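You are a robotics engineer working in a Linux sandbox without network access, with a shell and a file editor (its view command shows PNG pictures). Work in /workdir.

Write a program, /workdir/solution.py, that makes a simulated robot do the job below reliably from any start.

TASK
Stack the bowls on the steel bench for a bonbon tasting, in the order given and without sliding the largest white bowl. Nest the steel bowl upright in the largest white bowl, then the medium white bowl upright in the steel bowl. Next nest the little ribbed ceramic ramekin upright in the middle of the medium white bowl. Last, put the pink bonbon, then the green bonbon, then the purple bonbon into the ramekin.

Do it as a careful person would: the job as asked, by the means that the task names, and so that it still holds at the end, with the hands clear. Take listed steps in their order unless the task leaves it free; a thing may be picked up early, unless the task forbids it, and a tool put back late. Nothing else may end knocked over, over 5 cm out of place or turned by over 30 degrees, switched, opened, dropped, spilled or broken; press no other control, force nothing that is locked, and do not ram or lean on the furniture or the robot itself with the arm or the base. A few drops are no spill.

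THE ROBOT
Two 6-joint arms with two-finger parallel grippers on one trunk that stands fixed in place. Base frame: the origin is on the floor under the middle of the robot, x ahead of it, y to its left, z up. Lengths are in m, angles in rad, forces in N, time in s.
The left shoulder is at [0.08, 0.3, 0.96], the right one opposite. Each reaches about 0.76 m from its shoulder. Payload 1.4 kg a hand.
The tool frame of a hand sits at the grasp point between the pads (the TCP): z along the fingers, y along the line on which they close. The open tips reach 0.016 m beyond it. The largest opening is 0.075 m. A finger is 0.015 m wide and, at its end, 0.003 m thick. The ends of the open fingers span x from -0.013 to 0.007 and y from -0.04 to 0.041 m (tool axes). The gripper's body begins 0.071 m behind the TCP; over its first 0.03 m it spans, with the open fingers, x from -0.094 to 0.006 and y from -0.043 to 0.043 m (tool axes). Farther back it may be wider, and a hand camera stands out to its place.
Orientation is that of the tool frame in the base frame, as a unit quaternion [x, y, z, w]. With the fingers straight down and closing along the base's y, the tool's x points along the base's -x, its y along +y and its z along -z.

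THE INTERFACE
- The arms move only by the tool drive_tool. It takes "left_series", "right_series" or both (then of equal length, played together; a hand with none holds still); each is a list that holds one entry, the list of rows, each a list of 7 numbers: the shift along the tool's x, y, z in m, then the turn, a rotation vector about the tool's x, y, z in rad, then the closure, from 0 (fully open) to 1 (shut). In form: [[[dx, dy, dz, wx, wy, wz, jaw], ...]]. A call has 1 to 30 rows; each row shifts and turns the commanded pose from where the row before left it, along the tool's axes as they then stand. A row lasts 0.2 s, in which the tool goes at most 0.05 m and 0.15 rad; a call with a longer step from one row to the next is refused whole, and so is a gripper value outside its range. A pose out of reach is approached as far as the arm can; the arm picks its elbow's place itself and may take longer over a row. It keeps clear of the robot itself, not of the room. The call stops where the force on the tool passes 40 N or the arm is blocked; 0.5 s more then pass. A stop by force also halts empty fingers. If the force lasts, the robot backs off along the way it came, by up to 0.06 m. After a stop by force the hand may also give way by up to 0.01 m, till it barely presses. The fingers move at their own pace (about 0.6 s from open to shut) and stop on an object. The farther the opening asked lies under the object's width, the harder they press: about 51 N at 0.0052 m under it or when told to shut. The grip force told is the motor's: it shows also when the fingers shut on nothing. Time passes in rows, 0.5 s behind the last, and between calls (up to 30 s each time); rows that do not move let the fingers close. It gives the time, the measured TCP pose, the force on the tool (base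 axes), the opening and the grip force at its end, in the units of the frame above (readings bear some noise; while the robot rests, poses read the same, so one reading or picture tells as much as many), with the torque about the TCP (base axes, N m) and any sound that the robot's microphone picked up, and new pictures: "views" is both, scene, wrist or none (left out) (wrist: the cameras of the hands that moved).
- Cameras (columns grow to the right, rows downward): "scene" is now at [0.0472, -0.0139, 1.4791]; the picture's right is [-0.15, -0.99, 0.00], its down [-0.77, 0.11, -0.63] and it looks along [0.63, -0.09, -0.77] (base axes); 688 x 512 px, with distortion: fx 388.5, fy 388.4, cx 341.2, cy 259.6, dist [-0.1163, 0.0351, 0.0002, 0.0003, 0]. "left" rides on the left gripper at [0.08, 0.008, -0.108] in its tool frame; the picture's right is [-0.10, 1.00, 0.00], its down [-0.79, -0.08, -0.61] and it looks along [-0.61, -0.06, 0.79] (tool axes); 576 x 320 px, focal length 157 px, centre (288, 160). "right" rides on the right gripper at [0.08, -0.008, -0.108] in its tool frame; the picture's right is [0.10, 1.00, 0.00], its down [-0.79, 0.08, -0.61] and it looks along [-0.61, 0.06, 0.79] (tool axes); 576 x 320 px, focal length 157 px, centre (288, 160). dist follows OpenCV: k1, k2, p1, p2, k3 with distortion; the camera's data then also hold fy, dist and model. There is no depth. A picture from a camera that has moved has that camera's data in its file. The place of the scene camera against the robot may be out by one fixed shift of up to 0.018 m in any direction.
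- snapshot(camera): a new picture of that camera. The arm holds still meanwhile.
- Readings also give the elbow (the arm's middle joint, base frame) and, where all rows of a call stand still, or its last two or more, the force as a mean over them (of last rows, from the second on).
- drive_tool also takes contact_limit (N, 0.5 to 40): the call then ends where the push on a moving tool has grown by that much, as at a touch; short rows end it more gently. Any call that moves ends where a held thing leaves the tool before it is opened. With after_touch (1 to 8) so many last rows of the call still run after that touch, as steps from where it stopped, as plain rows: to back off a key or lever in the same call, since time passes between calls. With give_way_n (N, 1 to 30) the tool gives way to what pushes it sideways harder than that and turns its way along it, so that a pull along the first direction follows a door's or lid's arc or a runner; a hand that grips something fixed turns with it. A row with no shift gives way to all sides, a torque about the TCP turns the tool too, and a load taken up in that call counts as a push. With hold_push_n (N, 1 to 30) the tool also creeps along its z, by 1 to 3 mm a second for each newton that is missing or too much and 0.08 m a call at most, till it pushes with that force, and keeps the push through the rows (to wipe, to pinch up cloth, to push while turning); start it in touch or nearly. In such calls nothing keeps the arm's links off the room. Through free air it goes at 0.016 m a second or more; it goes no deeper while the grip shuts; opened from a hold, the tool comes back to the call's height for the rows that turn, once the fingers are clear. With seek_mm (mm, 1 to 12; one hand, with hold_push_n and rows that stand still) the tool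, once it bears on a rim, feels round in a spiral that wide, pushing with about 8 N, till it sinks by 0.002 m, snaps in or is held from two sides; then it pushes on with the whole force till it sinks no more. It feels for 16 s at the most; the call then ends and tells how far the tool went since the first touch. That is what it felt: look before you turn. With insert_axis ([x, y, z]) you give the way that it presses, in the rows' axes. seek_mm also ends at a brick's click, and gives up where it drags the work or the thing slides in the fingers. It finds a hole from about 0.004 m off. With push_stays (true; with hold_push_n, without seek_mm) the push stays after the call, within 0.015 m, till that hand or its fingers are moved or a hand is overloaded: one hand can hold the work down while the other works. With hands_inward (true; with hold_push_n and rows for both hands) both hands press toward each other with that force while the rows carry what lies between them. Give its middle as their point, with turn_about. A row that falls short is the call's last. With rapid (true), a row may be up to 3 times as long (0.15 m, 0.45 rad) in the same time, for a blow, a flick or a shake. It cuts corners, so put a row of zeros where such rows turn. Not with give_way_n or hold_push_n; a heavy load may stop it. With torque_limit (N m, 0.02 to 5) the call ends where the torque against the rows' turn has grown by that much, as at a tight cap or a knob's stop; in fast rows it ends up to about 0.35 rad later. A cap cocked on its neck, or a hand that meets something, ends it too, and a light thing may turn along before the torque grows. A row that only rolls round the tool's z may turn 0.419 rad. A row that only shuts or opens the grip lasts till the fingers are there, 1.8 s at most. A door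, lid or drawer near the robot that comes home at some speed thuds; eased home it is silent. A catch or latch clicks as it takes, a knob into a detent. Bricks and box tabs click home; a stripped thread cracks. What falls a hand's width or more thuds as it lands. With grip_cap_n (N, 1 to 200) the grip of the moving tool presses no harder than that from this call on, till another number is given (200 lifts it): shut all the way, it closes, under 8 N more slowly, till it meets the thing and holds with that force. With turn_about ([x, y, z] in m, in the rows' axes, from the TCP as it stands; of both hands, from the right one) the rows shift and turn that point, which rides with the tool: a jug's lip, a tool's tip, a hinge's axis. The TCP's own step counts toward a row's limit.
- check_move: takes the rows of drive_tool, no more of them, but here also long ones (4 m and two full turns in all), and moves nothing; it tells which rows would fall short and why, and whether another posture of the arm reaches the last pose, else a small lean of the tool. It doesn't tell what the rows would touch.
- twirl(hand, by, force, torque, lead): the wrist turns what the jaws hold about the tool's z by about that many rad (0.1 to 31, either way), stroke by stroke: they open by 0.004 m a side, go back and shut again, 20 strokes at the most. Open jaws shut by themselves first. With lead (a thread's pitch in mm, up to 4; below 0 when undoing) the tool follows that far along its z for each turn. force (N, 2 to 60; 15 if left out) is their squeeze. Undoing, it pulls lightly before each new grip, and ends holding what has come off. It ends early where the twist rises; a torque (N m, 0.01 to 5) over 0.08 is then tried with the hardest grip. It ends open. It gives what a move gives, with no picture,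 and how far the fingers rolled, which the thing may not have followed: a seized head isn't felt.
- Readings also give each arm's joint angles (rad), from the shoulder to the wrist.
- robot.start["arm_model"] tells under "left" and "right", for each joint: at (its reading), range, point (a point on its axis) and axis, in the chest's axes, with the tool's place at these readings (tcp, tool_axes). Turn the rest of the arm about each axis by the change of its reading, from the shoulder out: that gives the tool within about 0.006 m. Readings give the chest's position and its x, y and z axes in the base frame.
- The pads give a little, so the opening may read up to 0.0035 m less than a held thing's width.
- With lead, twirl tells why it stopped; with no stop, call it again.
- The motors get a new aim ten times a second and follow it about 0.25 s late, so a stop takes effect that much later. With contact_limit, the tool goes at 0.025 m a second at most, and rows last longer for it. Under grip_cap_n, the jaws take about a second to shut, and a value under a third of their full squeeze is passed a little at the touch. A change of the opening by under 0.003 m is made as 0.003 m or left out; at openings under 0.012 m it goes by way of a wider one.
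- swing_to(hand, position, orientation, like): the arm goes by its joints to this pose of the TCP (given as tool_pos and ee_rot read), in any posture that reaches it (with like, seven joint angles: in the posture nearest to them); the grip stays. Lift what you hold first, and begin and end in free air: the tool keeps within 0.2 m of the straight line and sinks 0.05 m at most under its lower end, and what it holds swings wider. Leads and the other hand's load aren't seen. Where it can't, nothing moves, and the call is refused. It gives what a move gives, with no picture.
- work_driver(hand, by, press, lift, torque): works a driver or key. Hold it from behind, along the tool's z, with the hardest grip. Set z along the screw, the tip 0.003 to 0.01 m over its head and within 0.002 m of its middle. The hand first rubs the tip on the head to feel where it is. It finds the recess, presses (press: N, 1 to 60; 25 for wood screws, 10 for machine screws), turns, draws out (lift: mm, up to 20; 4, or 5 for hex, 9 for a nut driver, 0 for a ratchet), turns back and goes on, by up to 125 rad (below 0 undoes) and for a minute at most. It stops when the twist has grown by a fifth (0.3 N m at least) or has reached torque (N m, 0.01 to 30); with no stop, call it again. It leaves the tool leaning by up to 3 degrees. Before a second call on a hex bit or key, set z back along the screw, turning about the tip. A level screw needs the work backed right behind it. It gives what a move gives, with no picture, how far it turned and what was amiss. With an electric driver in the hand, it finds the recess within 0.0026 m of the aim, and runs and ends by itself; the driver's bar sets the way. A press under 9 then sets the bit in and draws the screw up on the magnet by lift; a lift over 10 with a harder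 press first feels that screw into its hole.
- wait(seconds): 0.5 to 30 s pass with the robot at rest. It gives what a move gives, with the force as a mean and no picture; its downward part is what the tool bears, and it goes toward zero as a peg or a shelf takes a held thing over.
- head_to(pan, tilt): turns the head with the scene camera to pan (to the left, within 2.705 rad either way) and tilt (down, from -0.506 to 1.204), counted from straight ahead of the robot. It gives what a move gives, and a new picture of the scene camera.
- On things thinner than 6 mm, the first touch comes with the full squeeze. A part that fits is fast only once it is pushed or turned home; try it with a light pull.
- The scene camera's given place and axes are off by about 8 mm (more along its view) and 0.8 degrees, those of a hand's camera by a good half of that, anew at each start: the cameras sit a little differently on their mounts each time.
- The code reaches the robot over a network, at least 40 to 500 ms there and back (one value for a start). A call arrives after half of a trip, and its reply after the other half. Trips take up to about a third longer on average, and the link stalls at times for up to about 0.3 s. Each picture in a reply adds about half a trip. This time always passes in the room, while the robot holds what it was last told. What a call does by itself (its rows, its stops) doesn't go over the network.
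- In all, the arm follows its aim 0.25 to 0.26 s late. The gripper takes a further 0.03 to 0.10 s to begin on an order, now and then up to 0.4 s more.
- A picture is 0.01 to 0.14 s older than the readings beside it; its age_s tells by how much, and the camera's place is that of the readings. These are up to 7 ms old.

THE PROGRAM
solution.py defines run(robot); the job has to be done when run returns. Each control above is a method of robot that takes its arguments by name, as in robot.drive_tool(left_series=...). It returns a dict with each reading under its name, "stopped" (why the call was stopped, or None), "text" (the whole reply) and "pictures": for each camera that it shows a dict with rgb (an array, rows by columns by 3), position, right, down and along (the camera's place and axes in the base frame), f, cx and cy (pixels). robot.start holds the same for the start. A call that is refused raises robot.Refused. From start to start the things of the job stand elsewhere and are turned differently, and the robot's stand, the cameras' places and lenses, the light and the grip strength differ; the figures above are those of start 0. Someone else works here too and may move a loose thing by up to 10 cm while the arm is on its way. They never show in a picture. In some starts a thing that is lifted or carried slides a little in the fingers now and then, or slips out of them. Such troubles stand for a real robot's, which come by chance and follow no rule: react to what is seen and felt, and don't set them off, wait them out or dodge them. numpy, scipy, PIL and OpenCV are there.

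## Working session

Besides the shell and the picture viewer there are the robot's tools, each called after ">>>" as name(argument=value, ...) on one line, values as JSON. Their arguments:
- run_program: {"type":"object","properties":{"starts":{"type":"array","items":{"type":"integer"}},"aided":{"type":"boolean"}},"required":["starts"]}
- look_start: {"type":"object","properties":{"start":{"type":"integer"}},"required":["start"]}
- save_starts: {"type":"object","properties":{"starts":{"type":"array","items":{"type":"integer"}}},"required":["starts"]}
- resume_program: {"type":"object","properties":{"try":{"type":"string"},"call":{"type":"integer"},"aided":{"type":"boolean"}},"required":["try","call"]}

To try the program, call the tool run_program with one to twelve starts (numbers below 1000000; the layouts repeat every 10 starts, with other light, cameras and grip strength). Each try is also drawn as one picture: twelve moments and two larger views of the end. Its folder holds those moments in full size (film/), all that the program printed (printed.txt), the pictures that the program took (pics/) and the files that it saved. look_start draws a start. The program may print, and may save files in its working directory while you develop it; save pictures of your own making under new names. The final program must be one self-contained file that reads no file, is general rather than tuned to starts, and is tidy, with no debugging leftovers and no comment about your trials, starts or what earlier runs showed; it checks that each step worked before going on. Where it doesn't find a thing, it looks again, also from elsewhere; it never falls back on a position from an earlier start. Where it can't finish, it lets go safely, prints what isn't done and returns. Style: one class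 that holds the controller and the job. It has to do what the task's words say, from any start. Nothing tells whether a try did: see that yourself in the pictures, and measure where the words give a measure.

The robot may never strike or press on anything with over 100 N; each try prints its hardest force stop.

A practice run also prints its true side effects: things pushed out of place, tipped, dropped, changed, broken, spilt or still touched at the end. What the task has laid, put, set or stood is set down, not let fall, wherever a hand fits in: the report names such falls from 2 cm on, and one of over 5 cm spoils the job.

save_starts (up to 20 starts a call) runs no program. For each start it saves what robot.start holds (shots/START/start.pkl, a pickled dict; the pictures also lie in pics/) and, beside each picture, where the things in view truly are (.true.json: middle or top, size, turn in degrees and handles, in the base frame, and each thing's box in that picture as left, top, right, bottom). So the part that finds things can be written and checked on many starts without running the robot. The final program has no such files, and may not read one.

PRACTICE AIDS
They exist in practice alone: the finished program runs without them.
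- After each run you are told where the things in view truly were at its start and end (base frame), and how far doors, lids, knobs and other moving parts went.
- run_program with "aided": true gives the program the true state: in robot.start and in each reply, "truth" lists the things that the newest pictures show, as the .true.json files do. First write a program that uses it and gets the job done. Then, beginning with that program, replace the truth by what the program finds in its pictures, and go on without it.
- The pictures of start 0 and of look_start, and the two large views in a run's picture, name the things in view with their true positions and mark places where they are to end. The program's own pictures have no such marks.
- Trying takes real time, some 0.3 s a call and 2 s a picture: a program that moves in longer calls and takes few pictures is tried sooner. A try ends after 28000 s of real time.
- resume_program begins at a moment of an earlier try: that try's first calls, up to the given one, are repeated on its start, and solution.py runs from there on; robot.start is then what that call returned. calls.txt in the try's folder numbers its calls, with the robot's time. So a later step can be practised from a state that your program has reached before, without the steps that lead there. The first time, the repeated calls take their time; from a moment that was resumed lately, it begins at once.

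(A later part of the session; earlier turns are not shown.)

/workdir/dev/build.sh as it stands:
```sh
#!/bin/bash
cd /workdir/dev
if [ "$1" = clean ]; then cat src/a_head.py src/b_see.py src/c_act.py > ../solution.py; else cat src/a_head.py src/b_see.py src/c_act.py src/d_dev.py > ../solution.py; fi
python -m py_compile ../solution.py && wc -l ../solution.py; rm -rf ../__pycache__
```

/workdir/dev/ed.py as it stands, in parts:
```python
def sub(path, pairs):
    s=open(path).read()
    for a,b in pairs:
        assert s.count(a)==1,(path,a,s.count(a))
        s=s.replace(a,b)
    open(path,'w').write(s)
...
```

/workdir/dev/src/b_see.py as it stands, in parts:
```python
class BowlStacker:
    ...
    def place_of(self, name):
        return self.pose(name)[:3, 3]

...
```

```bash
cd /workdir/dev; sed -n 421,900p src/c_act.py
```

```text
        self.doubt(name, 0.05 * (name in BOWLS), 0.003)
        arm.bias = arm.bias + self.sag(hand, self.in_hand(hand)[:3, 3], thing.weight)
        self.move(hand, raised(self.pose(hand), 0.025 if name in BOWLS else 0.018), 1)
        self.check_grip(hand)
        self.look(hand, None)
        misses.clear()

    def release_pose(self, hand, target):
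        """The pose, seen from the seat, at which to let go of the thing as it is held; None if there is none."""
        cost, releases = self.rate_lays(hand, self.held(hand), target, inverse(self.in_hand(hand))[None])
        return releases[0] if np.isfinite(cost[0]) else None

    def lay(self, hand, target):
        """Sets the thing in the hand down in a bowl or on the bench, draws back, and checks that it is there."""
        arm, name = self.arms[hand], self.held(hand)

        def goal(height):
            self.check_grip(hand)
            if release is None:
                raise RuntimeError(f'The {name} cannot be set down there as it is held.')
            return raised(rigid(shift=self.seat(target)) @ release @ inverse(self.in_hand(hand)), height)

        release = self.release_pose(hand, target)
        self.travel(hand, goal(0), come_down=False)
        for most in 1, 0.04, 0.014:
            height = min(most, self.pose(hand)[2, 3] - goal(0)[2, 3])
            if most < 1:
                self.move(hand, goal(height), 2)
            self.look(hand, target if isinstance(target, str) else None)
            if most > 0.02:
                release = self.release_pose(hand, target)
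                self.move(hand, goal(height), 1)
        self.move(hand, goal(0.0015), 2, 0.005)
        self.let_go(hand, max(SHAPES[name].pinch, arm.opening) + RELEASE)
        if isinstance(target, str):
            self.nest(name, target, self.place_of(name) - self.place_of(target), 0.004)
            self.laid |= {name} & set(BONBONS)
        else:
            self.stand(name, self.place_of(name), 0.005)
        self.move(hand, backed_off(self.pose(hand), 0.06 if name in BOWLS else 0.09), 0)
        self.look(hand, name)

    def is_done(self, name):
        """Whether a thing is in its bowl and, if it is a bowl that is still empty, upright and in the middle."""
        if name not in self.contents(STEPS[name]):
            return False
        offset = np.linalg.norm((self.place_of(name) - self.place_of(STEPS[name]))[:2])
        return name in BONBONS or bool(self.contents(name)) or offset < 0.013 and self.pose(name)[2, 2] > np.cos(0.16)

    def steps_left(self):
        return [name for name in STEPS if not self.is_done(name)]

    def put_down(self, hand):
        self.lay(hand, self.free_spot(self.held(hand), [hand]))

    def advance(self, name):
        """Moves a thing once: into its bowl, or to where the other hand can go on with it. A thing that is still in
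        a hand goes on to its bowl if it can, and else back on the bench."""
        target = STEPS[name]
        for hand in filter(self.held, SIDE):
            direct = self.held(hand) == name and target in self.frames and self.release_pose(hand, target) is not None
            return self.lay(hand, target) if direct else self.put_down(hand)
        if self.missing([name, target]):
            raise RuntimeError(f"Not found: {', '.join(self.missing([name, target]))}.")
        hand, grip, gape, goal = self.plan(name)
        while not self.arms[hand].calibrated:
            self.calibrate(hand)
            hand, grip, gape, goal = self.plan(name)
        self.park(OTHER[hand])
        self.take(hand, name, grip, gape)
        self.lay(hand, goal)
        if goal is not target:
            self.passed_on.add(name)

    def withdraw(self):
        """Opens, draws back and parks each hand that does not hold a thing; what a hand has lost is forgotten."""
        for hand, arm in self.arms.items():
            if self.held(hand) and not self.holds(hand):
                self.forget(self.held(hand))
            if not arm.parked and not self.held(hand):
                self.let_go(hand, arm.opening + RELEASE)
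                self.move(hand, backed_off(self.pose(hand), 0.04), 0)
                self.park(hand)

    def attempt(self, action):
        """Runs an action and tells whether it went through."""
        try:
            action()
        except (RuntimeError, self.robot.Refused) as setback:
            print(setback)
            return False
        return True

    def go_on(self):
        """Looks the bench over with the hands clear, then works through the steps that are left."""
        self.withdraw()
        self.survey()
        self.checked = not self.steps_left()
        while self.steps_left() and self.tries[self.steps_left()[0]] < TRIES:
            name = self.steps_left()[0]
            self.tries[name] += 3 if self.missing([name, STEPS[name]]) else 1
            self.advance(name)

    def let_all_go(self):
        self.withdraw()
        for hand in filter(self.held, SIDE):
            self.put_down(hand)
        self.withdraw()

    def work(self):
        self.attempt(self.clear_view)
        for _ in range(30):
            if self.attempt(self.go_on) and (self.checked or self.steps_left()):
                break
        for _ in range(4):
            if self.attempt(self.let_all_go):
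                break
        for name in self.steps_left():
            print(f'Not done: the {name} is not in the {STEPS[name]}.')


def run(robot):
    BowlStacker(robot).work()
```

```bash
cd /workdir/dev; cp -r src src_v6; cat src/b_see.py | sed -n 1,420p
```

```text
class BowlStacker:
    """Holds what is known of the robot and the bench, drives the arms and does the job.

    A step that does not go as planned raises RuntimeError; the job then looks anew and goes on from what it finds.
    """

    def __init__(self, robot):
        self.robot = robot
        names = ['scene', *SHAPES] + [hand + part for hand in SIDE for part in ('', ' joints', ' camera')]
        self.slot = {name: slice(6 * i, 6 * i + 6) for i, name in enumerate(names)}
        self.state = np.zeros(6 * len(names))
        self.covariance = np.zeros((len(self.state),) * 2)
        self.frames, self.strays, self.footprints = {}, [], []
        self.handled, self.passed_on, self.laid = set(), set(), set()
        self.head, self.tries, self.misses, self.checked = None, Counter(), {name: [] for name in SHAPES}, False
        self.arms = {hand: SimpleNamespace(q=None, command=None, bias=np.zeros(6), closure=0.0, opening=WIDEST,
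                                           squeeze=0, parked=False, calibrated=False) for hand in SIDE}
        self.read(robot.start)
        self.attach('scene', None, camera_pose(robot.start['pictures']['scene']))
        self.doubt('scene', 0.009, 0.009)
        for hand in SIDE:
            tool = arm_frames(hand, self.arms[hand].q)[-1]
            self.attach(hand + ' camera', hand, inverse(tool) @ camera_pose(robot.start['pictures'][hand]))
            self.doubt(hand + ' camera', 0.005, 0.003)
            self.doubt_arm(hand)

    # What is known: each frame hangs on a parent, with a small correction that is part of the filter's state.

    def attach(self, name, parent, before, after=rigid()):
        self.frames[name] = SimpleNamespace(parent=parent, before=before, after=after)
        slot = self.slot[name]
        self.state[slot] = self.covariance[slot] = self.covariance[:, slot] = 0

    def doubt(self, name, turn, shift):
        """Adds this much uncertainty to a frame."""
        slot = self.slot[name]
        self.covariance[slot, slot] += np.diag(np.r_[turn * np.ones(3), shift * np.ones(3)] ** 2)

    def doubt_arm(self, hand):
        """The joints may be off by some degrees, but so that the TCP is off by millimetres only."""
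        self.doubt(hand + ' joints', 0.04, 0.04)
        self.doubt(hand, 0.015, 0.01)
        q = arm_joints(hand, pointing([0.55, 0.2 * SIDE[hand], 1.0], 0, 0.8))
        slope = derivative(lambda state: self.hand_pose(hand, q, state)[..., :3, 3], self.state)[1]
        self.covariance = self.solve(slope / 0.01, np.zeros(3))[1]

    def hand_pose(self, hand, q, state):
        error = state[..., self.slot[hand]]
        return arm_frames(hand, q + state[..., self.slot[hand + ' joints']])[-1] @ rigid(error[..., :3], error[..., 3:])

    def pose(self, name, state=None):
        """The true pose of a hand, a camera or a thing (at the middle of its foot)."""
        state = self.state if state is None else state
        if name is None:
            return np.eye(4)
        if name in SIDE:
            return self.hand_pose(name, self.arms[name].q, state)
        frame, error = self.frames[name], state[..., self.slot[name]]
        return self.pose(frame.parent, state) @ frame.before @ rigid(error[..., :3], error[..., 3:]) @ frame.after

    def place_of(self, name):
        return self.pose(name)[:3, 3]

    def known(self, names=SHAPES):
        return [name for name in names if name in self.frames]

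    def missing(self, names=SHAPES):
        return [name for name in names if name not in self.frames]

    def contents(self, parent):
        """The things in a bowl or a hand, or with None those on the bench."""
        return [name for name in self.known() if self.frames[name].parent == parent]

    def held(self, hand):
        return next(iter(self.contents(hand)), None)

    def carried(self, name):
        return name in SIDE or name is not None and self.carried(self.frames[name].parent)

    def forget(self, name):
        for other in self.contents(name):
            self.forget(other)
        self.frames.pop(name, None)

    def stand(self, name, place, spread=0.01):
        """Notes that a thing stands on the bench."""
        self.attach(name, None, rigid(shift=[*place[:2], BENCH]))
        self.doubt(name, 0.002, np.array([spread, spread, 0.0003]))

    def nest(self, name, bowl, offset, spread):
        """Notes that a thing lies in a bowl, about this far from its middle; a bowl may tilt about its rim's middle."""
        up = SHAPES[name].height * Z
        top = rigid(shift=self.seat(bowl) + offset * [1, 1, 0] + up)
        self.attach(name, bowl, inverse(self.pose(bowl)) @ top, rigid(shift=-up))
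        self.doubt(name, 15 * spread * (name in BOWLS), np.array([spread, spread, 0.4 * spread]))

    def seat(self, target):
        """Where a thing's foot comes to rest: the target is a bowl or a spot on the bench."""
        return self.place_of(target) + SHAPES[target].floor * Z if isinstance(target, str) else target

    def root(self):
        values, vectors = np.linalg.eigh(self.covariance)
        return vectors * np.sqrt(np.maximum(values, 0))

    def solve(self, slope, misfit):
        """The state and its covariance after measurements of unit variance."""
        root = self.root()
        scaled = slope @ root
        gain = root @ np.linalg.inv(np.eye(len(root)) + scaled.T @ scaled)
        return self.state + gain @ (scaled.T @ misfit), gain @ root.T

    def read(self, reply):
        """Takes in the readings; the arms' errors drift as they move."""
        for hand, arm in self.arms.items():
            tool = rigid(Rotation.from_quat(reply[hand + '_ee_rot']).as_rotvec(), reply[hand + '_tool_pos'])
            q = arm_joints(hand, tool)
            if arm.q is not None:
                drift = np.minimum(0.3 * np.abs(q - arm.q), 0.002) + 0.012 * np.abs(q - arm.q)
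                self.doubt(hand + ' joints', drift[:3], drift[3:])
                self.doubt(hand, 0.3 * drift.max(), 0.1 * drift.max())
            arm.q, arm.opening, arm.squeeze = q, reply[hand + '_opening'], reply[hand + '_gripper_force']

    # Fitting what is known to the pictures.

    def project(self, view, name, points, state):
        return to_pixels(view, apply(inverse(self.pose(view.camera, state)) @ self.pose(name, state), points))

    def point_at(self, view, pixel, height):
        """Where the ray through a pixel comes down to this height."""
        camera = self.pose(view.camera)
        ray = camera[:3, :3] @ to_ray(view, pixel)
        return camera[:3, 3] + ray * (height - camera[2, 3]) / min(ray[2], -1e-6)

    def robot_balls(self, state):
        """Centres and radii of balls that cover the arms."""
        balls = []
        for hand, arm in self.arms.items():
            shoulder, elbow, wrist, _, _ = arm_frames(hand, arm.q + state[self.slot[hand + ' joints']])
            tool, fingers = self.pose(hand, state), finger_points(arm.opening)
            plate = [(x, y, z) for x in np.linspace(-0.085, -0.01, 5) for y in (-0.04, 0, 0.04) for z in (-0.07, -0.09)]
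            parts = ((shoulder, np.linspace(ZERO, UPPER_ARM * Z, 8), 0.055),
                     (elbow, np.linspace(ZERO, [-0.058, 0, 0.014], 3), 0.068),
                     (elbow, np.linspace([-0.058, 0, 0.014], FOREARM * Z, 10), 0.052),
                     (wrist, np.linspace([0, 0, WRIST], [-0.075, 0, WRIST], 4), 0.045),
                     (tool, np.linspace([-0.044, 0, -0.11], -TCP, 4), 0.036),
                     (tool, np.array(plate), 0.02),
                     (tool, fingers, 0.003 - 0.08 * fingers[:, 2]),
                     (tool, camera_stalk(hand), np.r_[[0.009] * 10, 0.022]))
            balls += [np.c_[apply(frame, centres), radius * np.ones(len(centres))] for frame, centres, radius in parts]
        return np.vstack(balls)

    def behind_bowls(self, view, name, points, state):
        """Which of these points a bowl other than the named one hides."""
        eye, hidden = self.pose(view.camera, state)[:3, 3], np.zeros(len(points), bool)
        for bowl in set(self.known(BOWLS)) - {name}:
            into_bowl = inverse(self.pose(bowl, state))
            hidden |= behind_wall(SHAPES[bowl], apply(into_bowl, points), apply(into_bowl, eye[None])[0])
        return hidden

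    def in_sight(self, view, name, points, state, balls):
        """Which of a frame's points lie within the picture, with no bowl and no part of the robot in front."""
        camera, points = self.pose(view.camera, state), apply(self.pose(name, state), points)
        eye, local = camera[:3, 3], apply(inverse(camera), points)
        pixels = to_pixels(view, local)
        seen = (local[:, 2] > 0.02) & (pixels > 4).all(1) & (pixels < view.size - 5).all(1)
        seen &= ~self.behind_bowls(view, name, points, state)
        if name not in SIDE:
            balls = balls[np.linalg.norm(balls[:, :3] - eye, axis=1) > 0.04]
            centres = balls[:, :3] - eye
            depth = unit(points - eye) @ centres.T
            covered = ((centres ** 2).sum(1) - depth ** 2 < balls[:, 3] ** 2) & (depth > 0)
            seen &= ~(covered & (depth < np.linalg.norm(points - eye, axis=1)[:, None] + 0.004)).any(1)
        return seen

    def contours(self, pairs, state):
        """The stretches of outline that should show in each view, of bowls and of a hand's own fingers."""
        found, balls = [], self.robot_balls(state)
        for view, name in pairs:
            if name in BOWLS:
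                eye = (inverse(self.pose(name, state)) @ self.pose(view.camera, state))[:3, 3]
                points, tangents = outline(SHAPES[name], eye, max(4 * np.linalg.norm(eye) / view.focal[0], 0.003))
            elif view.camera == name + ' camera':
                edges = [edge + Y * self.arms[name].opening / 2 for edge in FINGER_EDGES]
                points, tangents = sample(edges + [edge * [1, -1, 1] for edge in edges], 0.003)
            else:
                continue
            seen = self.in_sight(view, name, points, state, balls)
            if seen.sum() >= 11:
                points, tangents = points[seen], tangents[seen]
                pixels, ahead = (self.project(view, name, at, state) for at in (points, points + tangents * MM))
                found.append(SimpleNamespace(view=view, name=name, share=seen.mean(), points=points, pixels=pixels,
                                             normals=unit(ahead - pixels)[:, ::-1] * [1, -1]))
        return found

    def normal_slope(self, contour, state):
        """How a contour's pixels move along their normals as the state changes."""
        slope = derivative(partial(self.project, contour.view, contour.name, contour.points), state)[1]
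        return np.einsum('nc,nck->nk', contour.normals, slope)

    def patches_in(self, bowl, view, name):
        """The patches of a bonbon's colour that show within a bowl's rim."""
        foot, thing = self.place_of(bowl), SHAPES[bowl]
        return [blob for blob in view.blobs[name] if blob.area > 20 and thing.radius - thing.wall
                > np.linalg.norm((self.point_at(view, blob.middle, foot[2] + thing.height) - foot)[:2])]

    def sightings(self, pairs, state):
        """For each bonbon that should show, how far off the patch of its colour lies, if there is one nearby."""
        found, balls = [], self.robot_balls(state)
        for view, name in pairs:
            if name not in BONBONS:
                continue
            points = skin(SHAPES[name])
            seen = self.in_sight(view, name, points, state, balls)
            if seen.mean() < 0.25:
                continue
            pixels, slope = derivative(partial(self.project, view, name, points), state)
            (middle, area), whole = patch(pixels[seen]), patch(pixels)[1]
            if area < max(0.35 * whole, 25):
                continue
            sighting = SimpleNamespace(view=view, name=name, share=seen.mean() ** 2, slope=slope[seen].mean(0),
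                                       misfit=None)
            for blob in sorted(view.blobs[name], key=lambda blob: blob.area):
                if 0.45 * area < blob.area < 1.7 * whole and np.linalg.norm(blob.middle - middle) < 2 + whole ** 0.5:
                    sighting.misfit = blob.middle - middle
                    sighting.noise = 0.4 + whole ** 0.5 * (0.03 + 0.25 * (1 - min(area, blob.area) / whole))
            found.append(sighting)
        return found

    def search(self, pairs):
        """The likely state whose outlines lie best on the pictures' edges, found by annealed sampling."""
        contours, root = self.contours(pairs, self.state), self.root()
        if not contours:
            return self.state
        slope = np.vstack([self.normal_slope(contour, self.state) for contour in contours]) @ root
        _, pixels, directions = np.linalg.svd(slope / 10, full_matrices=False)
        directions, pixels = directions[pixels > 0.7], pixels[pixels > 0.7]
        if not len(pixels):
            return self.state
        random = np.random.default_rng(0)
        draws = random.normal(size=(3000 if pixels[0] > 6 else 600, len(pixels))) * 1.2
        draws[0] = 0
        for blur in np.geomspace(np.clip(pixels[0] / 3, 2, 6), 1.2, 12 if pixels[0] > 6 else 6):
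            states = self.state + draws @ directions @ root.T
            score = -0.5 * (draws ** 2).sum(1)
            for contour in contours:
                at = self.project(contour.view, contour.name, contour.points[::2], states)
                gap = edge_distance(contour.view, at, contour.normals[::2])
                score += (1 / (1 + (gap / blur) ** 2)).sum(1)
            best = draws[np.argsort(-score)[:40]]
            jitter = np.minimum(blur / pixels, 0.6) * random.uniform(0.2, 1.5, (800, 1))
            draws = np.vstack([best, np.repeat(best, 20, axis=0) + random.normal(size=jitter.shape) * jitter])
        return self.state + best[0] @ directions @ root.T

    def refine(self, pairs, state):
        """Pulls the outlines onto the nearest edges and the bonbons onto their patches: the state and its covariance."""
        for reach in 4, 3, 2.5, 2.5:
            slopes, misfits = [np.zeros((1, len(state)))], [np.zeros(1)]
            for contour in self.contours(pairs, state):
                offset, clarity = nearest_edges(contour.view, contour.pixels, contour.normals, reach)
                weight = np.sqrt(clarity / (1 + (3 * offset / reach) ** 2) / (1 + len(offset) / 25)) / 0.5
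                slopes.append(self.normal_slope(contour, state) * weight[:, None])
                misfits.append(offset * weight)
            sightings = [sighting for sighting in self.sightings(pairs, state) if sighting.misfit is not None]
            slopes += [sighting.slope / sighting.noise for sighting in sightings]
            misfits += [sighting.misfit / sighting.noise for sighting in sightings]
            slope = np.vstack(slopes)
            state, covariance = self.solve(slope, np.concatenate(misfits) + slope @ (state - self.state))
        return state, covariance

    def marks(self, pairs, state):
        """For each thing in each view: the share of it that is in sight, the part of that which the picture bears
        out, and how far that is beyond chance."""
        contours = self.contours(pairs, state)
        for mark in contours:
            mark.support = (edge_distance(mark.view, mark.pixels, mark.normals) < 1.2).mean()
            mark.weight = (mark.support - 0.3) * len(mark.pixels) ** 0.5
        sightings = self.sightings(pairs, state)
        for mark in sightings:
            mark.support = float(mark.misfit is not None and np.linalg.norm(mark.misfit) < 3 * mark.noise)
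            mark.weight = 3 * mark.support
        return contours + sightings

    def fit(self, views, names):
        """Updates the state from the things that are about where they were expected. Gives for each thing the
        cameras that saw it, how well it fits, whether a camera missed it, and whether it is clearly not there."""
        pairs, absent = [(view, name) for view in views for name in names], set()
        while True:
            state, covariance = self.refine(pairs, self.search(pairs))
            marks = self.marks(pairs, state)
            worst = min(marks, key=lambda mark: mark.support, default=None)
            if worst is None or worst.support >= 0.45:
                break
            pairs = [(view, name) for view, name in pairs if view is not worst.view or name != worst.name]
            if worst.support < 0.35 and worst.share > 0.5:
                absent.add(worst.name)
        self.state, self.covariance = state, covariance
        verdicts = {}
        for name in self.known(names):
            own, parent = [mark for mark in marks if mark.name == name and mark.weight > 1.4], self.frames[name].parent
            cameras = {mark.view.camera for mark in own}
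            if name in BONBONS and parent in BOWLS:
                cameras |= {view.camera for view in views if self.patches_in(parent, view, name)}
            verdicts[name] = SimpleNamespace(cameras=cameras, missed=name in absent, gone=name in absent and not cameras,
                                             support=max([mark.support for mark in own], default=0),
                                             weight=sum(mark.weight for mark in own))
        return verdicts

    def update(self, views, hands=()):
        """Fits all that is known to the views. A bowl in a bowl or a hand may have shifted there and gets a wider
        search if it fits badly."""
        for name in self.known():
            held = self.frames[name].parent in SIDE
            self.doubt(name, 0.015 * (held and name in BOWLS), 0.0015 if held else np.array([0.0005, 0.0005, 0]))
        verdicts = self.fit(views, self.known() + list(hands))
        for name in self.known(BOWLS):
            parent = self.frames[name].parent
            if parent in BOWLS and verdicts[name].gone or parent in SIDE and verdicts[name].support < 0.7:
                before = self.state.copy(), self.covariance.copy()
                self.doubt(name, 0.15, 0.008)
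                wider = self.fit(views, self.known())
                if wider[name].weight > verdicts[name].weight + 0.8:
                    verdicts = wider
                else:
                    self.state, self.covariance = before
        return verdicts

    def forget_gone(self, verdicts, names):
        for name in names:
            if name in self.frames and verdicts[name].gone and not self.carried(name):
                self.forget(name)

    # Finding things.

    def gap_around(self, points, name):
        """How far a thing that stood at these points would be from the other things on the bench."""
        gaps = [np.linalg.norm(points[..., :2] - self.place_of(other)[:2], axis=-1) - SHAPES[other].radius
                for other in self.contents(None) if other != name]
        return np.min(gaps + [np.ones(points.shape[:-1])], axis=0) - SHAPES[name].radius

    def try_bowl(self, views, name, guesses):
        """Keeps the guess at which a bowl's whole outline fits best, if it fits well."""
        pairs, results = [(view, name) for view in views], []
        for guess in guesses:
            guess()
            state, covariance = self.refine(pairs, self.search(pairs))
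            weight = sum(mark.weight for mark in self.marks(pairs, state) if mark.support > 0.55)
            results.append((weight, self.frames.pop(name), state, covariance))
        best = max(results, key=lambda result: result[0], default=[0])
        if best[0] > 2.3 * len(views):
            _, self.frames[name], self.state, self.covariance = best

    def likely_places(self, view, name):
        """The free places on the bench at which a bowl's rim would lie best on the picture's edges."""
        thing = SHAPES[name]
        grid = np.stack(np.meshgrid(np.arange(0.4, 0.85, 0.004), np.arange(-0.8, 0.8, 0.004), [BENCH]), -1)[:, :, 0]
        free = within_reach(grid, BOWL_REACH) & (self.gap_around(grid, name) > -0.035)
        rims = grid[free][:, None] + ring(thing.radius - thing.wall / 2, thing.height, circle(40))
        pixels = to_pixels(view, apply(inverse(self.pose(view.camera)), rims))
        normals = (np.roll(pixels, 1, axis=1) - np.roll(pixels, -1, axis=1))[..., ::-1] * [1, -1]
        score = np.zeros(free.shape)
        score[free] = (1 / (1 + (edge_distance(view, pixels, normals) / 1.5) ** 2)).mean(1)
        peaks = (score == maximum_filter(score, 7)) & free
        return grid[peaks][np.argsort(-score[peaks])[:4]]

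    def small_on_bench(self, view, patches):
        """The places of those patches that can be a bonbon on the bench, by their size and by the bowls around."""
        for blob in patches:
            place = self.point_at(view, blob.middle, BENCH + 0.008)
            depth = apply(inverse(self.pose(view.camera)), place[None])[0, 2]
            width = np.sqrt(4 * blob.area / np.pi) * depth / view.focal[0]
            if within_reach(place, BONBON_REACH) and 0.018 < width < 0.042:
                if not self.behind_bowls(view, None, place[None] + 0.01 * Z, self.state)[0]:
                    yield place

    def find_on_bench(self, views, name):
        """Searches the last of these views for a bowl's outline or a bonbon's colour."""
        view = views[-1]
        if name in BOWLS:
            self.try_bowl([view], name, [partial(self.stand, name, place) for place in self.likely_places(view, name)])
        else:
            places = list(self.small_on_bench(view, view.blobs[name]))
            if places:
                self.stand(name, min(places, key=lambda place: place[0]))

    def find_in_bowls(self, views, name):
        """Searches the larger bowls for a thing; the last of these views is from above."""
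        view = views[-1]
        if name in BOWLS:
            nests = [bowl for bowl in self.known(BOWLS[:BOWLS.index(name)]) if not self.contents(bowl)]
            return self.try_bowl(views, name, [partial(self.nest, name, bowl, ZERO, 0.01) for bowl in nests])
        for bowl in self.known(BOWLS)[::-1]:
            patches, seat, around = self.patches_in(bowl, view, name), self.seat(bowl), SHAPES[bowl]
            if patches:
                offset = self.point_at(view, max(patches, key=lambda blob: blob.area).middle, seat[2] + 0.012) - seat
                room = around.radius - around.wall - SHAPES[name].radius
                return self.nest(name, bowl, offset * min(1, room / max(np.linalg.norm(offset[:2]), MM)), 0.005)

    def find_missing(self, views, find):
        """Searches for all that is not known. A find on the bench is dropped if another camera shows nothing there."""
        self.forget_gone(self.update(views), SHAPES)
        sought = self.missing()
        for name in sought:
            find(views, name)
        verdicts = self.update(views) if self.known(sought) else {}
        self.forget_gone(verdicts, sought)
        for name in set(sought) & set(self.contents(None)):
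            if verdicts[name].missed:
                self.forget(name)
            else:
                self.footprints += list(self.place_of(name) + ring(SHAPES[name].foot, 0, circle(12)))

    def find_strays(self, view):
        """Notes the other sweets that lie in the way."""
        for place in self.small_on_bench(view, blobs(view.hsv, *STRAY_HUE)):
            if self.gap_around(place, PURPLE) > -0.01:
                self.strays = [other for other in self.strays if np.linalg.norm(other - place) > 0.02] + [place]
```

```bash
cd /workdir/dev; cat src/b_see.py | sed -n 421,700p; cat src/d_dev.py; cat summ.py pin.py
```

```text
# ---- development logging ----
import pickle, time, traceback
np.set_printoptions(precision=1, suppress=True, linewidth=220, floatmode='fixed')
_make_view = make_view
_print = print
def note(*a):
    with open('dev.txt', 'a') as f: _print(*a, file=f)
print = note
def make_view(camera, picture):
    v = _make_view(camera, picture); v.picture = picture; return v
def tname(o):
    n = o['name']
    if n == 'mixing bowl': return LARGE if max(o['size']) > .19 else STEEL
    if o['centre'][0] > .78 and 'bonbon' in n: return None
    return {'weighing bowl': MEDIUM, 'ramekin': RAMEKIN, 'heart bonbon': PINK, 'pointed bonbon': GREEN, 'domed bonbon': PURPLE}.get(n)
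class Proxy:
    def __init__(s, robot):
        s.r = robot; s.start = robot.start; s.Refused = robot.Refused; s.log = []; s.truth = {}; s.last = robot.start
    def __getattr__(s, name):
        def call(**kw):
            r = getattr(s.r, name)(**kw)
            s.log.append((name, kw, {k: v for k, v in r.items() if k != 'pictures'}))
            if 'time' in r and 'left_tool_pos' in r: s.last = r
            if r.get('truth'): s.truth.update({tname(o): o for o in r['truth']})
            if r.get('stopped') or any('sound' in k or 'heard' in k for k in r): print('   !!', len(s.log), name, r.get('stopped'), {k: v for k, v in r.items() if 'sound' in k or 'heard' in k})
            return r
        return call
class Dev(BowlStacker):
    nfit = 0; tag = ''; quiet = False
    def pinch(s, hand, *widths):
        s.quiet = True
        try: r = super().pinch(hand, *widths)
        finally: s.quiet = False
        s.say(f'    PINCHED {r} {s.arms[hand].opening * 1e3:.1f} F {s.arms[hand].squeeze}'); return r
    def say(s, *a): note(f'[{len(s.robot.log):3d} {s.robot.last["time"]:5.0f}s]', *a)
    def marks(s, pairs, state):
        r = super().marks(pairs, state); s.sups = getattr(s, 'sups', []) + [{(m.name, m.view.camera): m.support for m in r}]; return r
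    def peer(s, hand, pose, find):
        s.say('PEER', find.__name__[5:], hand); return super().peer(hand, pose, find)
    def go_on(s):
        s.say('GO ON'); return super().go_on()
    def update(s, views, hands=()):
        d = {k: v for k, v in s.__dict__.items() if k != 'robot'}; names = s.known() + list(hands)
        pickle.dump((d, [(v.camera, v.picture) for v in views], names, s.robot.truth, s.tag), open(f'fit{s.nfit:03d}.pkl', 'wb'))
        s.sups = []; r = super().update(views, hands)
        out = ''
        for n in names:
            a = [next((f'{u[n, v.camera] * 100:.0f}' + ('' if u is s.sups[-1] else 'x') for u in s.sups[::-1] if (n, v.camera) in u), '-') for v in views]
            if set(a) != {'-'}: out += f' {n[:3]} ' + '/'.join(a) + (' GONE' if n in r and r[n].gone else '')
        T = s.robot.truth
        if LARGE in T and LARGE in s.frames:
            mid = lambda n: apply(s.pose(n), Z[None] * SHAPES[n].height / 2)[0]
            off = mid(LARGE) - T[LARGE]['centre']
            if s.tag in T and s.tag in s.frames:
                out += f' | {s.tag[:3]} err {(mid(s.tag) - T[s.tag]["centre"] - off) * 1e3} tilt {np.degrees(np.arccos(min(s.pose(s.tag)[2, 2], 1))):.0f}/{T[s.tag].get("tilt")} rel {(np.array(T[s.tag]["centre"]) - T[LARGE]["centre"]) * 1e3} lar {np.array(T[LARGE]["centre"][:2]) * 1e3}'
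        s.say(f'  fit{s.nfit}' + out); s.nfit += 1
        return r
    def follow(s, hand, poses, pace, corrections):
        n = len(s.robot.log); super().follow(hand, poses, pace, corrections)
        want = s.leaned(hand, poses[-1]); got = s.pose(hand)
        s.say(f'    move {hand[0]} to {want[:3, 3] * 1e3} miss {(got[:3, 3] - want[:3, 3]) * 1e3} {np.degrees(np.linalg.norm(difference(want, got)[0])):.1f}deg lean {np.degrees(np.linalg.norm(difference(want, poses[-1])[0])):.0f} calls {len(s.robot.log) - n} bias {(s.arms[hand].bias * 1e3).round().astype(int)}')
    def set_jaws(s, hand, opening, **o):
        p = s.place_of(hand); super().set_jaws(hand, opening, **o)
        if s.quiet and s.arms[hand].squeeze < 0.9: return
        s.say(f'    jaws {hand[0]} {opening * 1e3:.1f} -> {s.arms[hand].opening * 1e3:.1f} F {s.robot.last[hand + "_gripper_force"]} moved {(s.place_of(hand) - p) * 1e3}')
    def ease(s, hand, bias):
        p = s.place_of(hand); super().ease(hand, bias); s.say(f'    ease, moved {(s.place_of(hand) - p) * 1e3} bias {bias * 1e3}')
    def close_in(s, hand, name, grip):
        super().close_in(hand, name, grip); a = unit(grip[:3, 2] * [1, 1, 0]); m = s.place_of(hand) - (s.pose(name) @ grip)[:3, 3]
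        s.say(f'    CLOSED IN along {m @ a * 1e3:.1f} side {m @ np.cross(Z, a) * 1e3:.1f} up {m[2] * 1e3:.1f}')
    def let_go(s, hand, opening):
        p = s.place_of(hand); super().let_go(hand, opening); s.say(f'    let go, moved {(s.place_of(hand) - p) * 1e3}')
    def take(s, hand, name, grip, gape):
        s.tag = name; s.say('TAKE', hand, name, 'pitch %.0f' % np.degrees(np.arccos(-grip[2, 2])), 'gape', gape, 'aim %.1f' % (s.aim_at(name) * 1e3)); return super().take(hand, name, grip, gape)
    def lay(s, hand, target):
        s.tag = s.held(hand); s.say('LAY', hand, s.tag, target if isinstance(target, str) else target * 1e3); return super().lay(hand, target)
    def rate_lays(s, hand, name, target, grips):
        r = super().rate_lays(hand, name, target, grips)
        if len(grips) == 1: s.say(f'  release cost {r[0][0]:.1f} at {r[1][0][:3, 3] * 1e3} tilt {np.degrees(np.arccos(min(r[1][0][2, 2], 1))):.0f}')
        return r
def run(robot):
    p = Proxy(robot); b = Dev(p); t0 = time.time()
    try: b.work()
    except Exception: print(traceback.format_exc()); _print(traceback.format_exc()[-400:])
    print('real', round(time.time() - t0), 'cpu', round(time.process_time()), 'robot', round(p.last['time']))
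    pickle.dump(p.log, open('log.pkl', 'wb'))
import sys,re,glob
# summ.py RUN [starts]: the course of each try in short
for d in sorted(glob.glob(f'/workdir/runs/{int(sys.argv[1]):03d}_start*'),key=lambda d:int(d.split('start')[1])):
    s=d.split('start')[1]
    if sys.argv[2:] and s not in sys.argv[2:]: continue
    out=f'S{s}:';lar=None;last='';fit=0
    for l in open(d+'/dev.txt'):
        l=l.rstrip();m=re.search(r'fit(\d+)',l)
        if m: fit=int(m[1])
        m=re.search(r'lar \[ *(\S+) +(\S+?) *\]',l)
        if m:
            p=(float(m[1]),float(m[2]))
            if lar and abs(p[0]-lar[0])+abs(p[1]-lar[1])>2.5: out+=f' LAR{p[0]-lar[0]:+.0f}{p[1]-lar[1]:+.0f}@f{fit}';lar=p
            lar=lar or p
        if m:=re.search(r'TAKE (.)\S+ (...).* pitch (\d+) gape (\S+)',l): out+=f' | f{fit+1} {m[2]}.{m[1]}{m[3]}'+('n' if m[4] in('0.037','0.018') else '')
        elif m:=re.search(r'(?:jaws .|PINCHED) (0.0|True|False)(?: ->)? (\S+) F (\S+)',l): out+=f' o{m[2]}'+(f'/{m[3]}' if m[1]!='0.0' else '')
        elif m:=re.search(r'LAY .* \[',l): out+=' >bench'
        elif m:=re.search(r'release cost \S+ at \[.* (\S+) *\] tilt (\d+)',l): last=f' h{float(m[1]):.0f}t{m[2]}'
        elif 'let go, moved' in l: out+=last;last=''
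        elif 'PEER' in l: out+=' PEER'+l.split('PEER')[1][:9].replace(' ','')
        elif '!!' in l:
            if 'swing' not in l: out+=' !!'+l.split()[1]+(' SLIP' if 'left the tool' in l else ' '+l[-60:])
        elif not l.startswith('[') and 'left the tool' not in l: out+=' {'+l[:70].replace('Not seen where expected','unseen').replace(' bonbon','').replace('hand ','')+'}'
    print(out)
import re,glob,sys
# pin.py RUN...: each first and later take of a bonbon: hand, pitch, place at closing, outcome
rows=[]
for run in sys.argv[1:]:
  for d in sorted(glob.glob(f'/workdir/runs/{int(run):03d}_start*')):
    cur=None
    for l in open(d+'/dev.txt'):
        if m:=re.search(r'TAKE (.)\S+ (pin|gre|pur).* pitch (\d+)',l): cur=dict(s=d.split('/')[-1].replace('_start',':'),h=m[1],n=m[2],p=int(m[3]),j='',miss='')
        elif 'TAKE' in l: cur=None
        elif cur:
            if m:=re.search(r'CLOSED IN along (\S+) side (\S+) up (\S+)',l): cur['at']=m.groups();cur['in']=1
            elif (m:=re.search(r'move . to .* miss \[.* (\S+?) *\]',l)) and 'in' not in cur: cur['miss']=m[1]
            elif (m:=re.search(r'jaws . (\S+) -> (\S+) F (\S+) moved \[.* (\S+?) *\]',l)) and 'in' in cur: cur['j']+=f' {m[1]}>{m[2]}/{m[3]}'+(f'^{m[4]}' if abs(float(m[4]))>0.7 else '')
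            elif m:=re.search(r'PINCHED (\S+)',l): cur['ok']=m[1][0];rows.append(cur);cur=None
for r in sorted(rows,key=lambda r:(r['n'],r['h'],r['p'])): print(r['n'],r['h'],r['p'],r['s'],'miss',r['miss'],'at',*r['at'],r['ok'],r['j'])
```

```bash
cd /workdir/dev; awk 'length>120 {print FILENAME": "FNR": "$0}' src/a_head.py src/b_see.py src/c_act.py; cat ed.py
```

```text
src/b_see.py: 257:         """Pulls the outlines onto the nearest edges and the bonbons onto their patches: the state and its covariance."""
src/b_see.py: 305:             verdicts[name] = SimpleNamespace(cameras=cameras, missed=name in absent, gone=name in absent and not cameras,
src/c_act.py: 258:             cost += np.maximum(0.034 - np.linalg.norm((seat + offsets - self.place_of(other))[:, :2], axis=1), 0) / 0.0015
def sub(path, pairs):
    s=open(path).read()
    for a,b in pairs:
        assert s.count(a)==1,(path,a,s.count(a))
        s=s.replace(a,b)
    open(path,'w').write(s)
def cut(path,a,b,new):
    s=open(path).read();i=s.index(a);j=s.index(b,i) if b else len(s);open(path,'w').write(s[:i]+new+s[j:])
A,B,C,D=('/workdir/dev/src/'+n for n in('a_head.py','b_see.py','c_act.py','d_dev.py'))
```

```bash
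cd /workdir/dev; python - <<'E'
from ed import *
sub(B,[('"""Pulls the outlines onto the nearest edges and the bonbons onto their patches: the state and its covariance."""','"""The state and its covariance with the outlines pulled on to edges and the bonbons on to their patches."""'),
("""            verdicts[name] = SimpleNamespace(cameras=cameras, missed=name in absent, gone=name in absent and not cameras,
                                             support=max([mark.support for mark in own], default=0),
""","""            verdicts[name] = SimpleNamespace(cameras=cameras, missed=name in absent,
                                             gone=name in absent and not cameras,
                                             support=max([mark.support for mark in own], default=0),
""")])
sub(C,[("""            cost += np.maximum(0.034 - np.linalg.norm((seat + offsets - self.place_of(other))[:, :2], axis=1), 0) / 0.0015
""","""            apart = np.linalg.norm((seat + offsets - self.place_of(other))[:, :2], axis=1)
            cost += np.maximum(0.034 - apart, 0) / 0.0015
""")])
E
./build.sh
```

```text
1484 ../solution.py
```

>>> run_program(starts=[30,31,32,33,34,35,36,37,38,39], aided=true)

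```text
start 30: the program ran to its end; ended at 398 s after 318 calls; force stops 0; side effects: none; picture: runs/034_start30/film.png
truly, at the start (base frame, m): mixing bowl middle [0.594, -0.348, 0.938], turned 139.0 degrees; mixing bowl middle [0.581, -0.038, 0.943], turned -171.0 degrees; weighing bowl middle [0.64, 0.16, 0.935], turned 0.0 degrees; ramekin middle [0.61, 0.351, 0.923], turned 132.0 degrees; heart bonbon middle [0.544, -0.197, 0.907], turned -180.0 degrees; pointed bonbon middle [0.531, 0.236, 0.912], turned -146.0 degrees; domed bonbon middle [0.517, 0.135, 0.909], turned -129.0 degrees; round bonbon middle [0.6, 0.48, 0.91], turned 0.0 degrees; domed bonbon middle [0.829, 0.385, 0.913], turned -100.0 degrees; open gift box middle [0.84, 0.23, 0.916], turned -90.0 degrees
truly, at the end (base frame, m): mixing bowl middle [0.587, -0.037, 0.945], turned 168.0 degrees; mixing bowl middle [0.58, -0.038, 0.943], turned -172.0 degrees; weighing bowl middle [0.585, -0.036, 0.949], turned -12.0 degrees; ramekin middle [0.584, -0.036, 0.944], turned 105.0 degrees; heart bonbon middle [0.588, -0.02, 0.936], turned -176.0 degrees; pointed bonbon middle [0.596, -0.051, 0.947], turned -146.0 degrees; domed bonbon middle [0.562, -0.04, 0.939], turned -83.0 degrees; round bonbon middle [0.6, 0.48, 0.91], turned 0.0 degrees

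start 31: the program ran to its end; ended at 479 s after 381 calls; force stops 0; side effects: none; picture: runs/034_start31/film.png
truly, at the start (base frame, m): mixing bowl middle [0.711, -0.399, 0.938], turned -163.0 degrees; mixing bowl middle [0.69, -0.06, 0.943], turned 0.0 degrees; weighing bowl middle [0.746, 0.182, 0.935], turned 87.0 degrees; ramekin middle [0.657, 0.369, 0.923], turned -126.0 degrees; heart bonbon middle [0.59, -0.182, 0.907], turned 0.0 degrees; pointed bonbon middle [0.566, 0.141, 0.912], turned -48.0 degrees; domed bonbon middle [0.627, 0.132, 0.909], turned 29.0 degrees; round bonbon middle [0.65, 0.48, 0.91], turned 0.0 degrees
truly, at the end (base frame, m): mixing bowl middle [0.687, -0.061, 0.945], turned -133.0 degrees; mixing bowl middle [0.687, -0.06, 0.943], turned -1.0 degrees; weighing bowl middle [0.687, -0.063, 0.949], turned 73.0 degrees; ramekin middle [0.686, -0.063, 0.944], turned -140.0 degrees; heart bonbon middle [0.699, -0.046, 0.936], turned -40.0 degrees; pointed bonbon middle [0.705, -0.075, 0.941], turned -97.0 degrees; round bonbon middle [0.65, 0.48, 0.91], turned 0.0 degrees

start 32: the program ran to its end; ended at 474 s after 319 calls; force stops 0; side effects: none; picture: runs/034_start32/film.png
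truly, at the start (base frame, m): mixing bowl middle [0.687, -0.357, 0.938], turned 92.0 degrees; mixing bowl middle [0.64, -0.06, 0.943], turned 0.0 degrees; weighing bowl middle [0.685, 0.137, 0.935], turned -83.0 degrees; ramekin middle [0.565, 0.283, 0.923], turned 87.0 degrees; pointed bonbon middle [0.516, 0.179, 0.912], turned 179.0 degrees; domed bonbon middle [0.527, 0.072, 0.909], turned 162.0 degrees; round bonbon middle [0.6, 0.48, 0.91], turned 0.0 degrees; domed bonbon middle [0.829, 0.385, 0.913], turned -100.0 degrees; open gift box middle [0.84, 0.23, 0.916], turned -90.0 degrees
truly, at the end (base frame, m): mixing bowl middle [0.646, -0.063, 0.945], turned 118.0 degrees; mixing bowl middle [0.639, -0.06, 0.943], turned -1.0 degrees; weighing bowl middle [0.649, -0.059, 0.949], turned -121.0 degrees; ramekin middle [0.649, -0.059, 0.944], turned 70.0 degrees; heart bonbon middle [0.654, -0.039, 0.936], turned -91.0 degrees; pointed bonbon middle [0.661, -0.079, 0.939], turned -153.0 degrees; round bonbon middle [0.6, 0.48, 0.91], turned 0.0 degrees
truly, parts that move: bench scale tare button slides from 0 (shut) to 2 (open) mm: -0 at the start, -0 to -0 on the way, -0 at the end

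start 33: the program ran to its end; ended at 1204 s after 815 calls; force stops 0; side effects: none; picture: runs/034_start33/film.png
truly, at the start (base frame, m): mixing bowl middle [0.675, -0.392, 0.938], turned 83.0 degrees; mixing bowl middle [0.584, -0.062, 0.943], turned 102.0 degrees; weighing bowl middle [0.64, 0.16, 0.935], turned 0.0 degrees; ramekin middle [0.587, 0.397, 0.923], turned -20.0 degrees; heart bonbon middle [0.601, -0.262, 0.907], turned 163.0 degrees; pointed bonbon middle [0.599, 0.286, 0.912], turned 10.0 degrees; domed bonbon middle [0.518, 0.139, 0.909], turned 81.0 degrees; round bonbon middle [0.6, 0.48, 0.91], turned 0.0 degrees; domed bonbon middle [0.829, 0.385, 0.913], turned -100.0 degrees
truly, at the end (base frame, m): mixing bowl middle [0.585, -0.058, 0.945], turned 120.0 degrees; mixing bowl middle [0.583, -0.063, 0.943], turned 101.0 degrees; weighing bowl middle [0.587, -0.056, 0.949], turned -28.0 degrees; ramekin middle [0.587, -0.055, 0.944], turned -54.0 degrees; heart bonbon middle [0.594, -0.043, 0.943], turned 156.0 degrees; pointed bonbon middle [0.599, -0.071, 0.941], turned 21.0 degrees; domed bonbon middle [0.568, -0.061, 0.938], turned 63.0 degrees; round bonbon middle [0.6, 0.48, 0.91], turned 0.0 degrees

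start 34: the program ran to its end; ended at 463 s after 344 calls; force stops 0; side effects: none; picture: runs/034_start34/film.png
truly, at the start (base frame, m): mixing bowl middle [0.625, -0.5, 0.938], turned 163.0 degrees; mixing bowl middle [0.64, -0.16, 0.943], turned 0.0 degrees; weighing bowl middle [0.668, 0.123, 0.935], turned 118.0 degrees; ramekin middle [0.7, 0.347, 0.923], turned -85.0 degrees; heart bonbon middle [0.521, -0.322, 0.907], turned 30.0 degrees; pointed bonbon middle [0.526, 0.072, 0.912], turned 126.0 degrees; domed bonbon middle [0.616, -0.02, 0.909], turned 172.0 degrees; domed bonbon middle [0.829, 0.285, 0.913], turned -100.0 degrees; domed bonbon middle [0.828, 0.347, 0.913], turned -105.0 degrees; domed bonbon middle [0.826, 0.411, 0.913], turned -92.0 degrees
truly, at the end (base frame, m): mixing bowl middle [0.636, -0.159, 0.945], turned -161.0 degrees; mixing bowl middle [0.639, -0.16, 0.943], turned 0.0 degrees; weighing bowl middle [0.631, -0.159, 0.949], turned 129.0 degrees; ramekin middle [0.63, -0.159, 0.944], turned -116.0 degrees; heart bonbon middle [0.644, -0.145, 0.936], turned 29.0 degrees; pointed bonbon middle [0.642, -0.173, 0.947], turned 19.0 degrees; domed bonbon middle [0.616, -0.163, 0.938], turned -164.0 degrees

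start 35: the program ran to its end; ended at 900 s after 689 calls; force stops 0; side effects: bonbon blackcurrant broken; picture: runs/034_start35/film.png
truly, at the start (base frame, m): mixing bowl middle [0.582, -0.401, 0.938], turned -88.0 degrees; mixing bowl middle [0.64, -0.11, 0.943], turned 0.0 degrees; weighing bowl middle [0.67, 0.11, 0.935], turned -167.0 degrees; ramekin middle [0.678, 0.277, 0.923], turned 56.0 degrees; heart bonbon middle [0.531, -0.272, 0.907], turned 165.0 degrees; domed bonbon middle [0.533, 0.119, 0.909], turned -101.0 degrees; round bonbon middle [0.6, 0.43, 0.91], turned 0.0 degrees; domed bonbon middle [0.829, 0.335, 0.913], turned -100.0 degrees; domed bonbon middle [0.828, 0.397, 0.913], turned -105.0 degrees
truly, at the end (base frame, m): mixing bowl middle [0.64, -0.112, 0.945], turned -58.0 degrees; mixing bowl middle [0.638, -0.11, 0.943], turned -1.0 degrees; weighing bowl middle [0.64, -0.11, 0.949], turned 170.0 degrees; ramekin middle [0.639, -0.11, 0.944], turned 17.0 degrees; heart bonbon middle [0.644, -0.094, 0.943], turned 150.0 degrees; pointed bonbon middle [0.656, -0.124, 0.941], turned -74.0 degrees; domed bonbon middle [0.629, -0.112, 0.938], turned -155.0 degrees; round bonbon middle [0.6, 0.43, 0.91], turned 0.0 degrees

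start 36: the program ran to its end; ended at 366 s after 245 calls; force stops 0; side effects: none; picture: runs/034_start36/film.png
truly, at the start (base frame, m): mixing bowl middle [0.677, -0.273, 0.938], turned -109.0 degrees; mixing bowl middle [0.64, -0.01, 0.943], turned 0.0 degrees; weighing bowl middle [0.67, 0.207, 0.935], turned 66.0 degrees; ramekin middle [0.61, 0.399, 0.923], turned 179.0 degrees; heart bonbon middle [0.633, -0.135, 0.907], turned 0.0 degrees; pointed bonbon middle [0.513, 0.17, 0.912], turned 179.0 degrees; domed bonbon middle [0.525, 0.124, 0.909], turned -177.0 degrees; round bonbon middle [0.6, 0.53, 0.91], turned 0.0 degrees; open gift box middle [0.84, 0.28, 0.916], turned -90.0 degrees
truly, at the end (base frame, m): mixing bowl middle [0.638, -0.01, 0.945], turned -94.0 degrees; mixing bowl middle [0.637, -0.011, 0.943], turned -1.0 degrees; weighing bowl middle [0.638, -0.006, 0.949], turned 46.0 degrees; ramekin middle [0.638, -0.006, 0.944], turned 150.0 degrees; heart bonbon middle [0.626, -0.123, 0.907], turned -19.0 degrees; pointed bonbon middle [0.513, 0.17, 0.912], turned 179.0 degrees; domed bonbon middle [0.525, 0.124, 0.909], turned -177.0 degrees; round bonbon middle [0.6, 0.53, 0.91], turned 0.0 degrees

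start 37: the program ran to its end; ended at 640 s after 380 calls; force stops 0; side effects: none; picture: runs/034_start37/film.png
truly, at the start (base frame, m): mixing bowl middle [0.707, -0.208, 0.938], turned -89.0 degrees; mixing bowl middle [0.69, -0.01, 0.943], turned 0.0 degrees; weighing bowl middle [0.722, 0.205, 0.935], turned -177.0 degrees; ramekin middle [0.74, 0.437, 0.923], turned -65.0 degrees; heart bonbon middle [0.575, -0.195, 0.907], turned 100.0 degrees; pointed bonbon middle [0.588, 0.367, 0.912], turned 32.0 degrees; domed bonbon middle [0.565, 0.123, 0.909], turned -16.0 degrees; round bonbon middle [0.65, 0.53, 0.91], turned 0.0 degrees
truly, at the end (base frame, m): mixing bowl middle [0.695, -0.012, 0.945], turned -78.0 degrees; mixing bowl middle [0.69, -0.01, 0.943], turned 0.0 degrees; weighing bowl middle [0.693, -0.007, 0.949], turned 161.0 degrees; ramekin middle [0.693, -0.006, 0.944], turned -123.0 degrees; heart bonbon middle [0.7, 0.011, 0.936], turned 51.0 degrees; pointed bonbon middle [0.692, -0.019, 0.939], turned 21.0 degrees; domed bonbon middle [0.671, -0.001, 0.946], turned 12.0 degrees; round bonbon middle [0.65, 0.53, 0.91], turned 0.0 degrees

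start 38: the program ran to its end; ended at 581 s after 460 calls; force stops 0; side effects: none; picture: runs/034_start38/film.png
truly, at the start (base frame, m): mixing bowl middle [0.722, -0.327, 0.938], turned -11.0 degrees; mixing bowl middle [0.647, -0.088, 0.943], turned 173.0 degrees; weighing bowl middle [0.713, 0.152, 0.935], turned -87.0 degrees; ramekin middle [0.682, 0.343, 0.923], turned 148.0 degrees; heart bonbon middle [0.562, -0.251, 0.907], turned -98.0 degrees; domed bonbon middle [0.598, 0.166, 0.909], turned -124.0 degrees; round bonbon middle [0.65, 0.48, 0.91], turned 0.0 degrees
truly, at the end (base frame, m): mixing bowl middle [0.646, -0.093, 0.945], turned 12.0 degrees; mixing bowl middle [0.645, -0.088, 0.943], turned 173.0 degrees; weighing bowl middle [0.645, -0.089, 0.949], turned -100.0 degrees; ramekin middle [0.645, -0.089, 0.944], turned 131.0 degrees; heart bonbon middle [0.649, -0.067, 0.941], turned -73.0 degrees; pointed bonbon middle [0.664, -0.101, 0.941], turned -106.0 degrees; domed bonbon middle [0.636, -0.088, 0.938], turned -78.0 degrees; round bonbon middle [0.65, 0.48, 0.91], turned 0.0 degrees

start 39: the program ran to its end; ended at 576 s after 446 calls; force stops 0; side effects: none; picture: runs/034_start39/film.png
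truly, at the start (base frame, m): mixing bowl middle [0.648, -0.429, 0.938], turned -72.0 degrees; mixing bowl middle [0.64, -0.11, 0.943], turned 0.0 degrees; weighing bowl middle [0.64, 0.11, 0.935], turned 0.0 degrees; ramekin middle [0.567, 0.324, 0.923], turned 75.0 degrees; heart bonbon middle [0.524, -0.238, 0.907], turned 177.0 degrees; pointed bonbon middle [0.634, 0.218, 0.912], turned -79.0 degrees; domed bonbon middle [0.517, 0.081, 0.909], turned -146.0 degrees; round bonbon middle [0.6, 0.43, 0.91], turned 0.0 degrees; domed bonbon middle [0.829, 0.335, 0.913], turned -100.0 degrees; domed bonbon middle [0.828, 0.397, 0.913], turned -105.0 degrees
truly, at the end (base frame, m): mixing bowl middle [0.644, -0.112, 0.945], turned -47.0 degrees; mixing bowl middle [0.64, -0.11, 0.943], turned 0.0 degrees; weighing bowl middle [0.644, -0.114, 0.949], turned 7.0 degrees; ramekin middle [0.644, -0.114, 0.944], turned 27.0 degrees; heart bonbon middle [0.654, -0.093, 0.936], turned 148.0 degrees; pointed bonbon middle [0.663, -0.124, 0.941], turned 135.0 degrees; domed bonbon middle [0.628, -0.113, 0.938], turned 179.0 degrees; round bonbon middle [0.6, 0.43, 0.91], turned 0.0 degrees
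```

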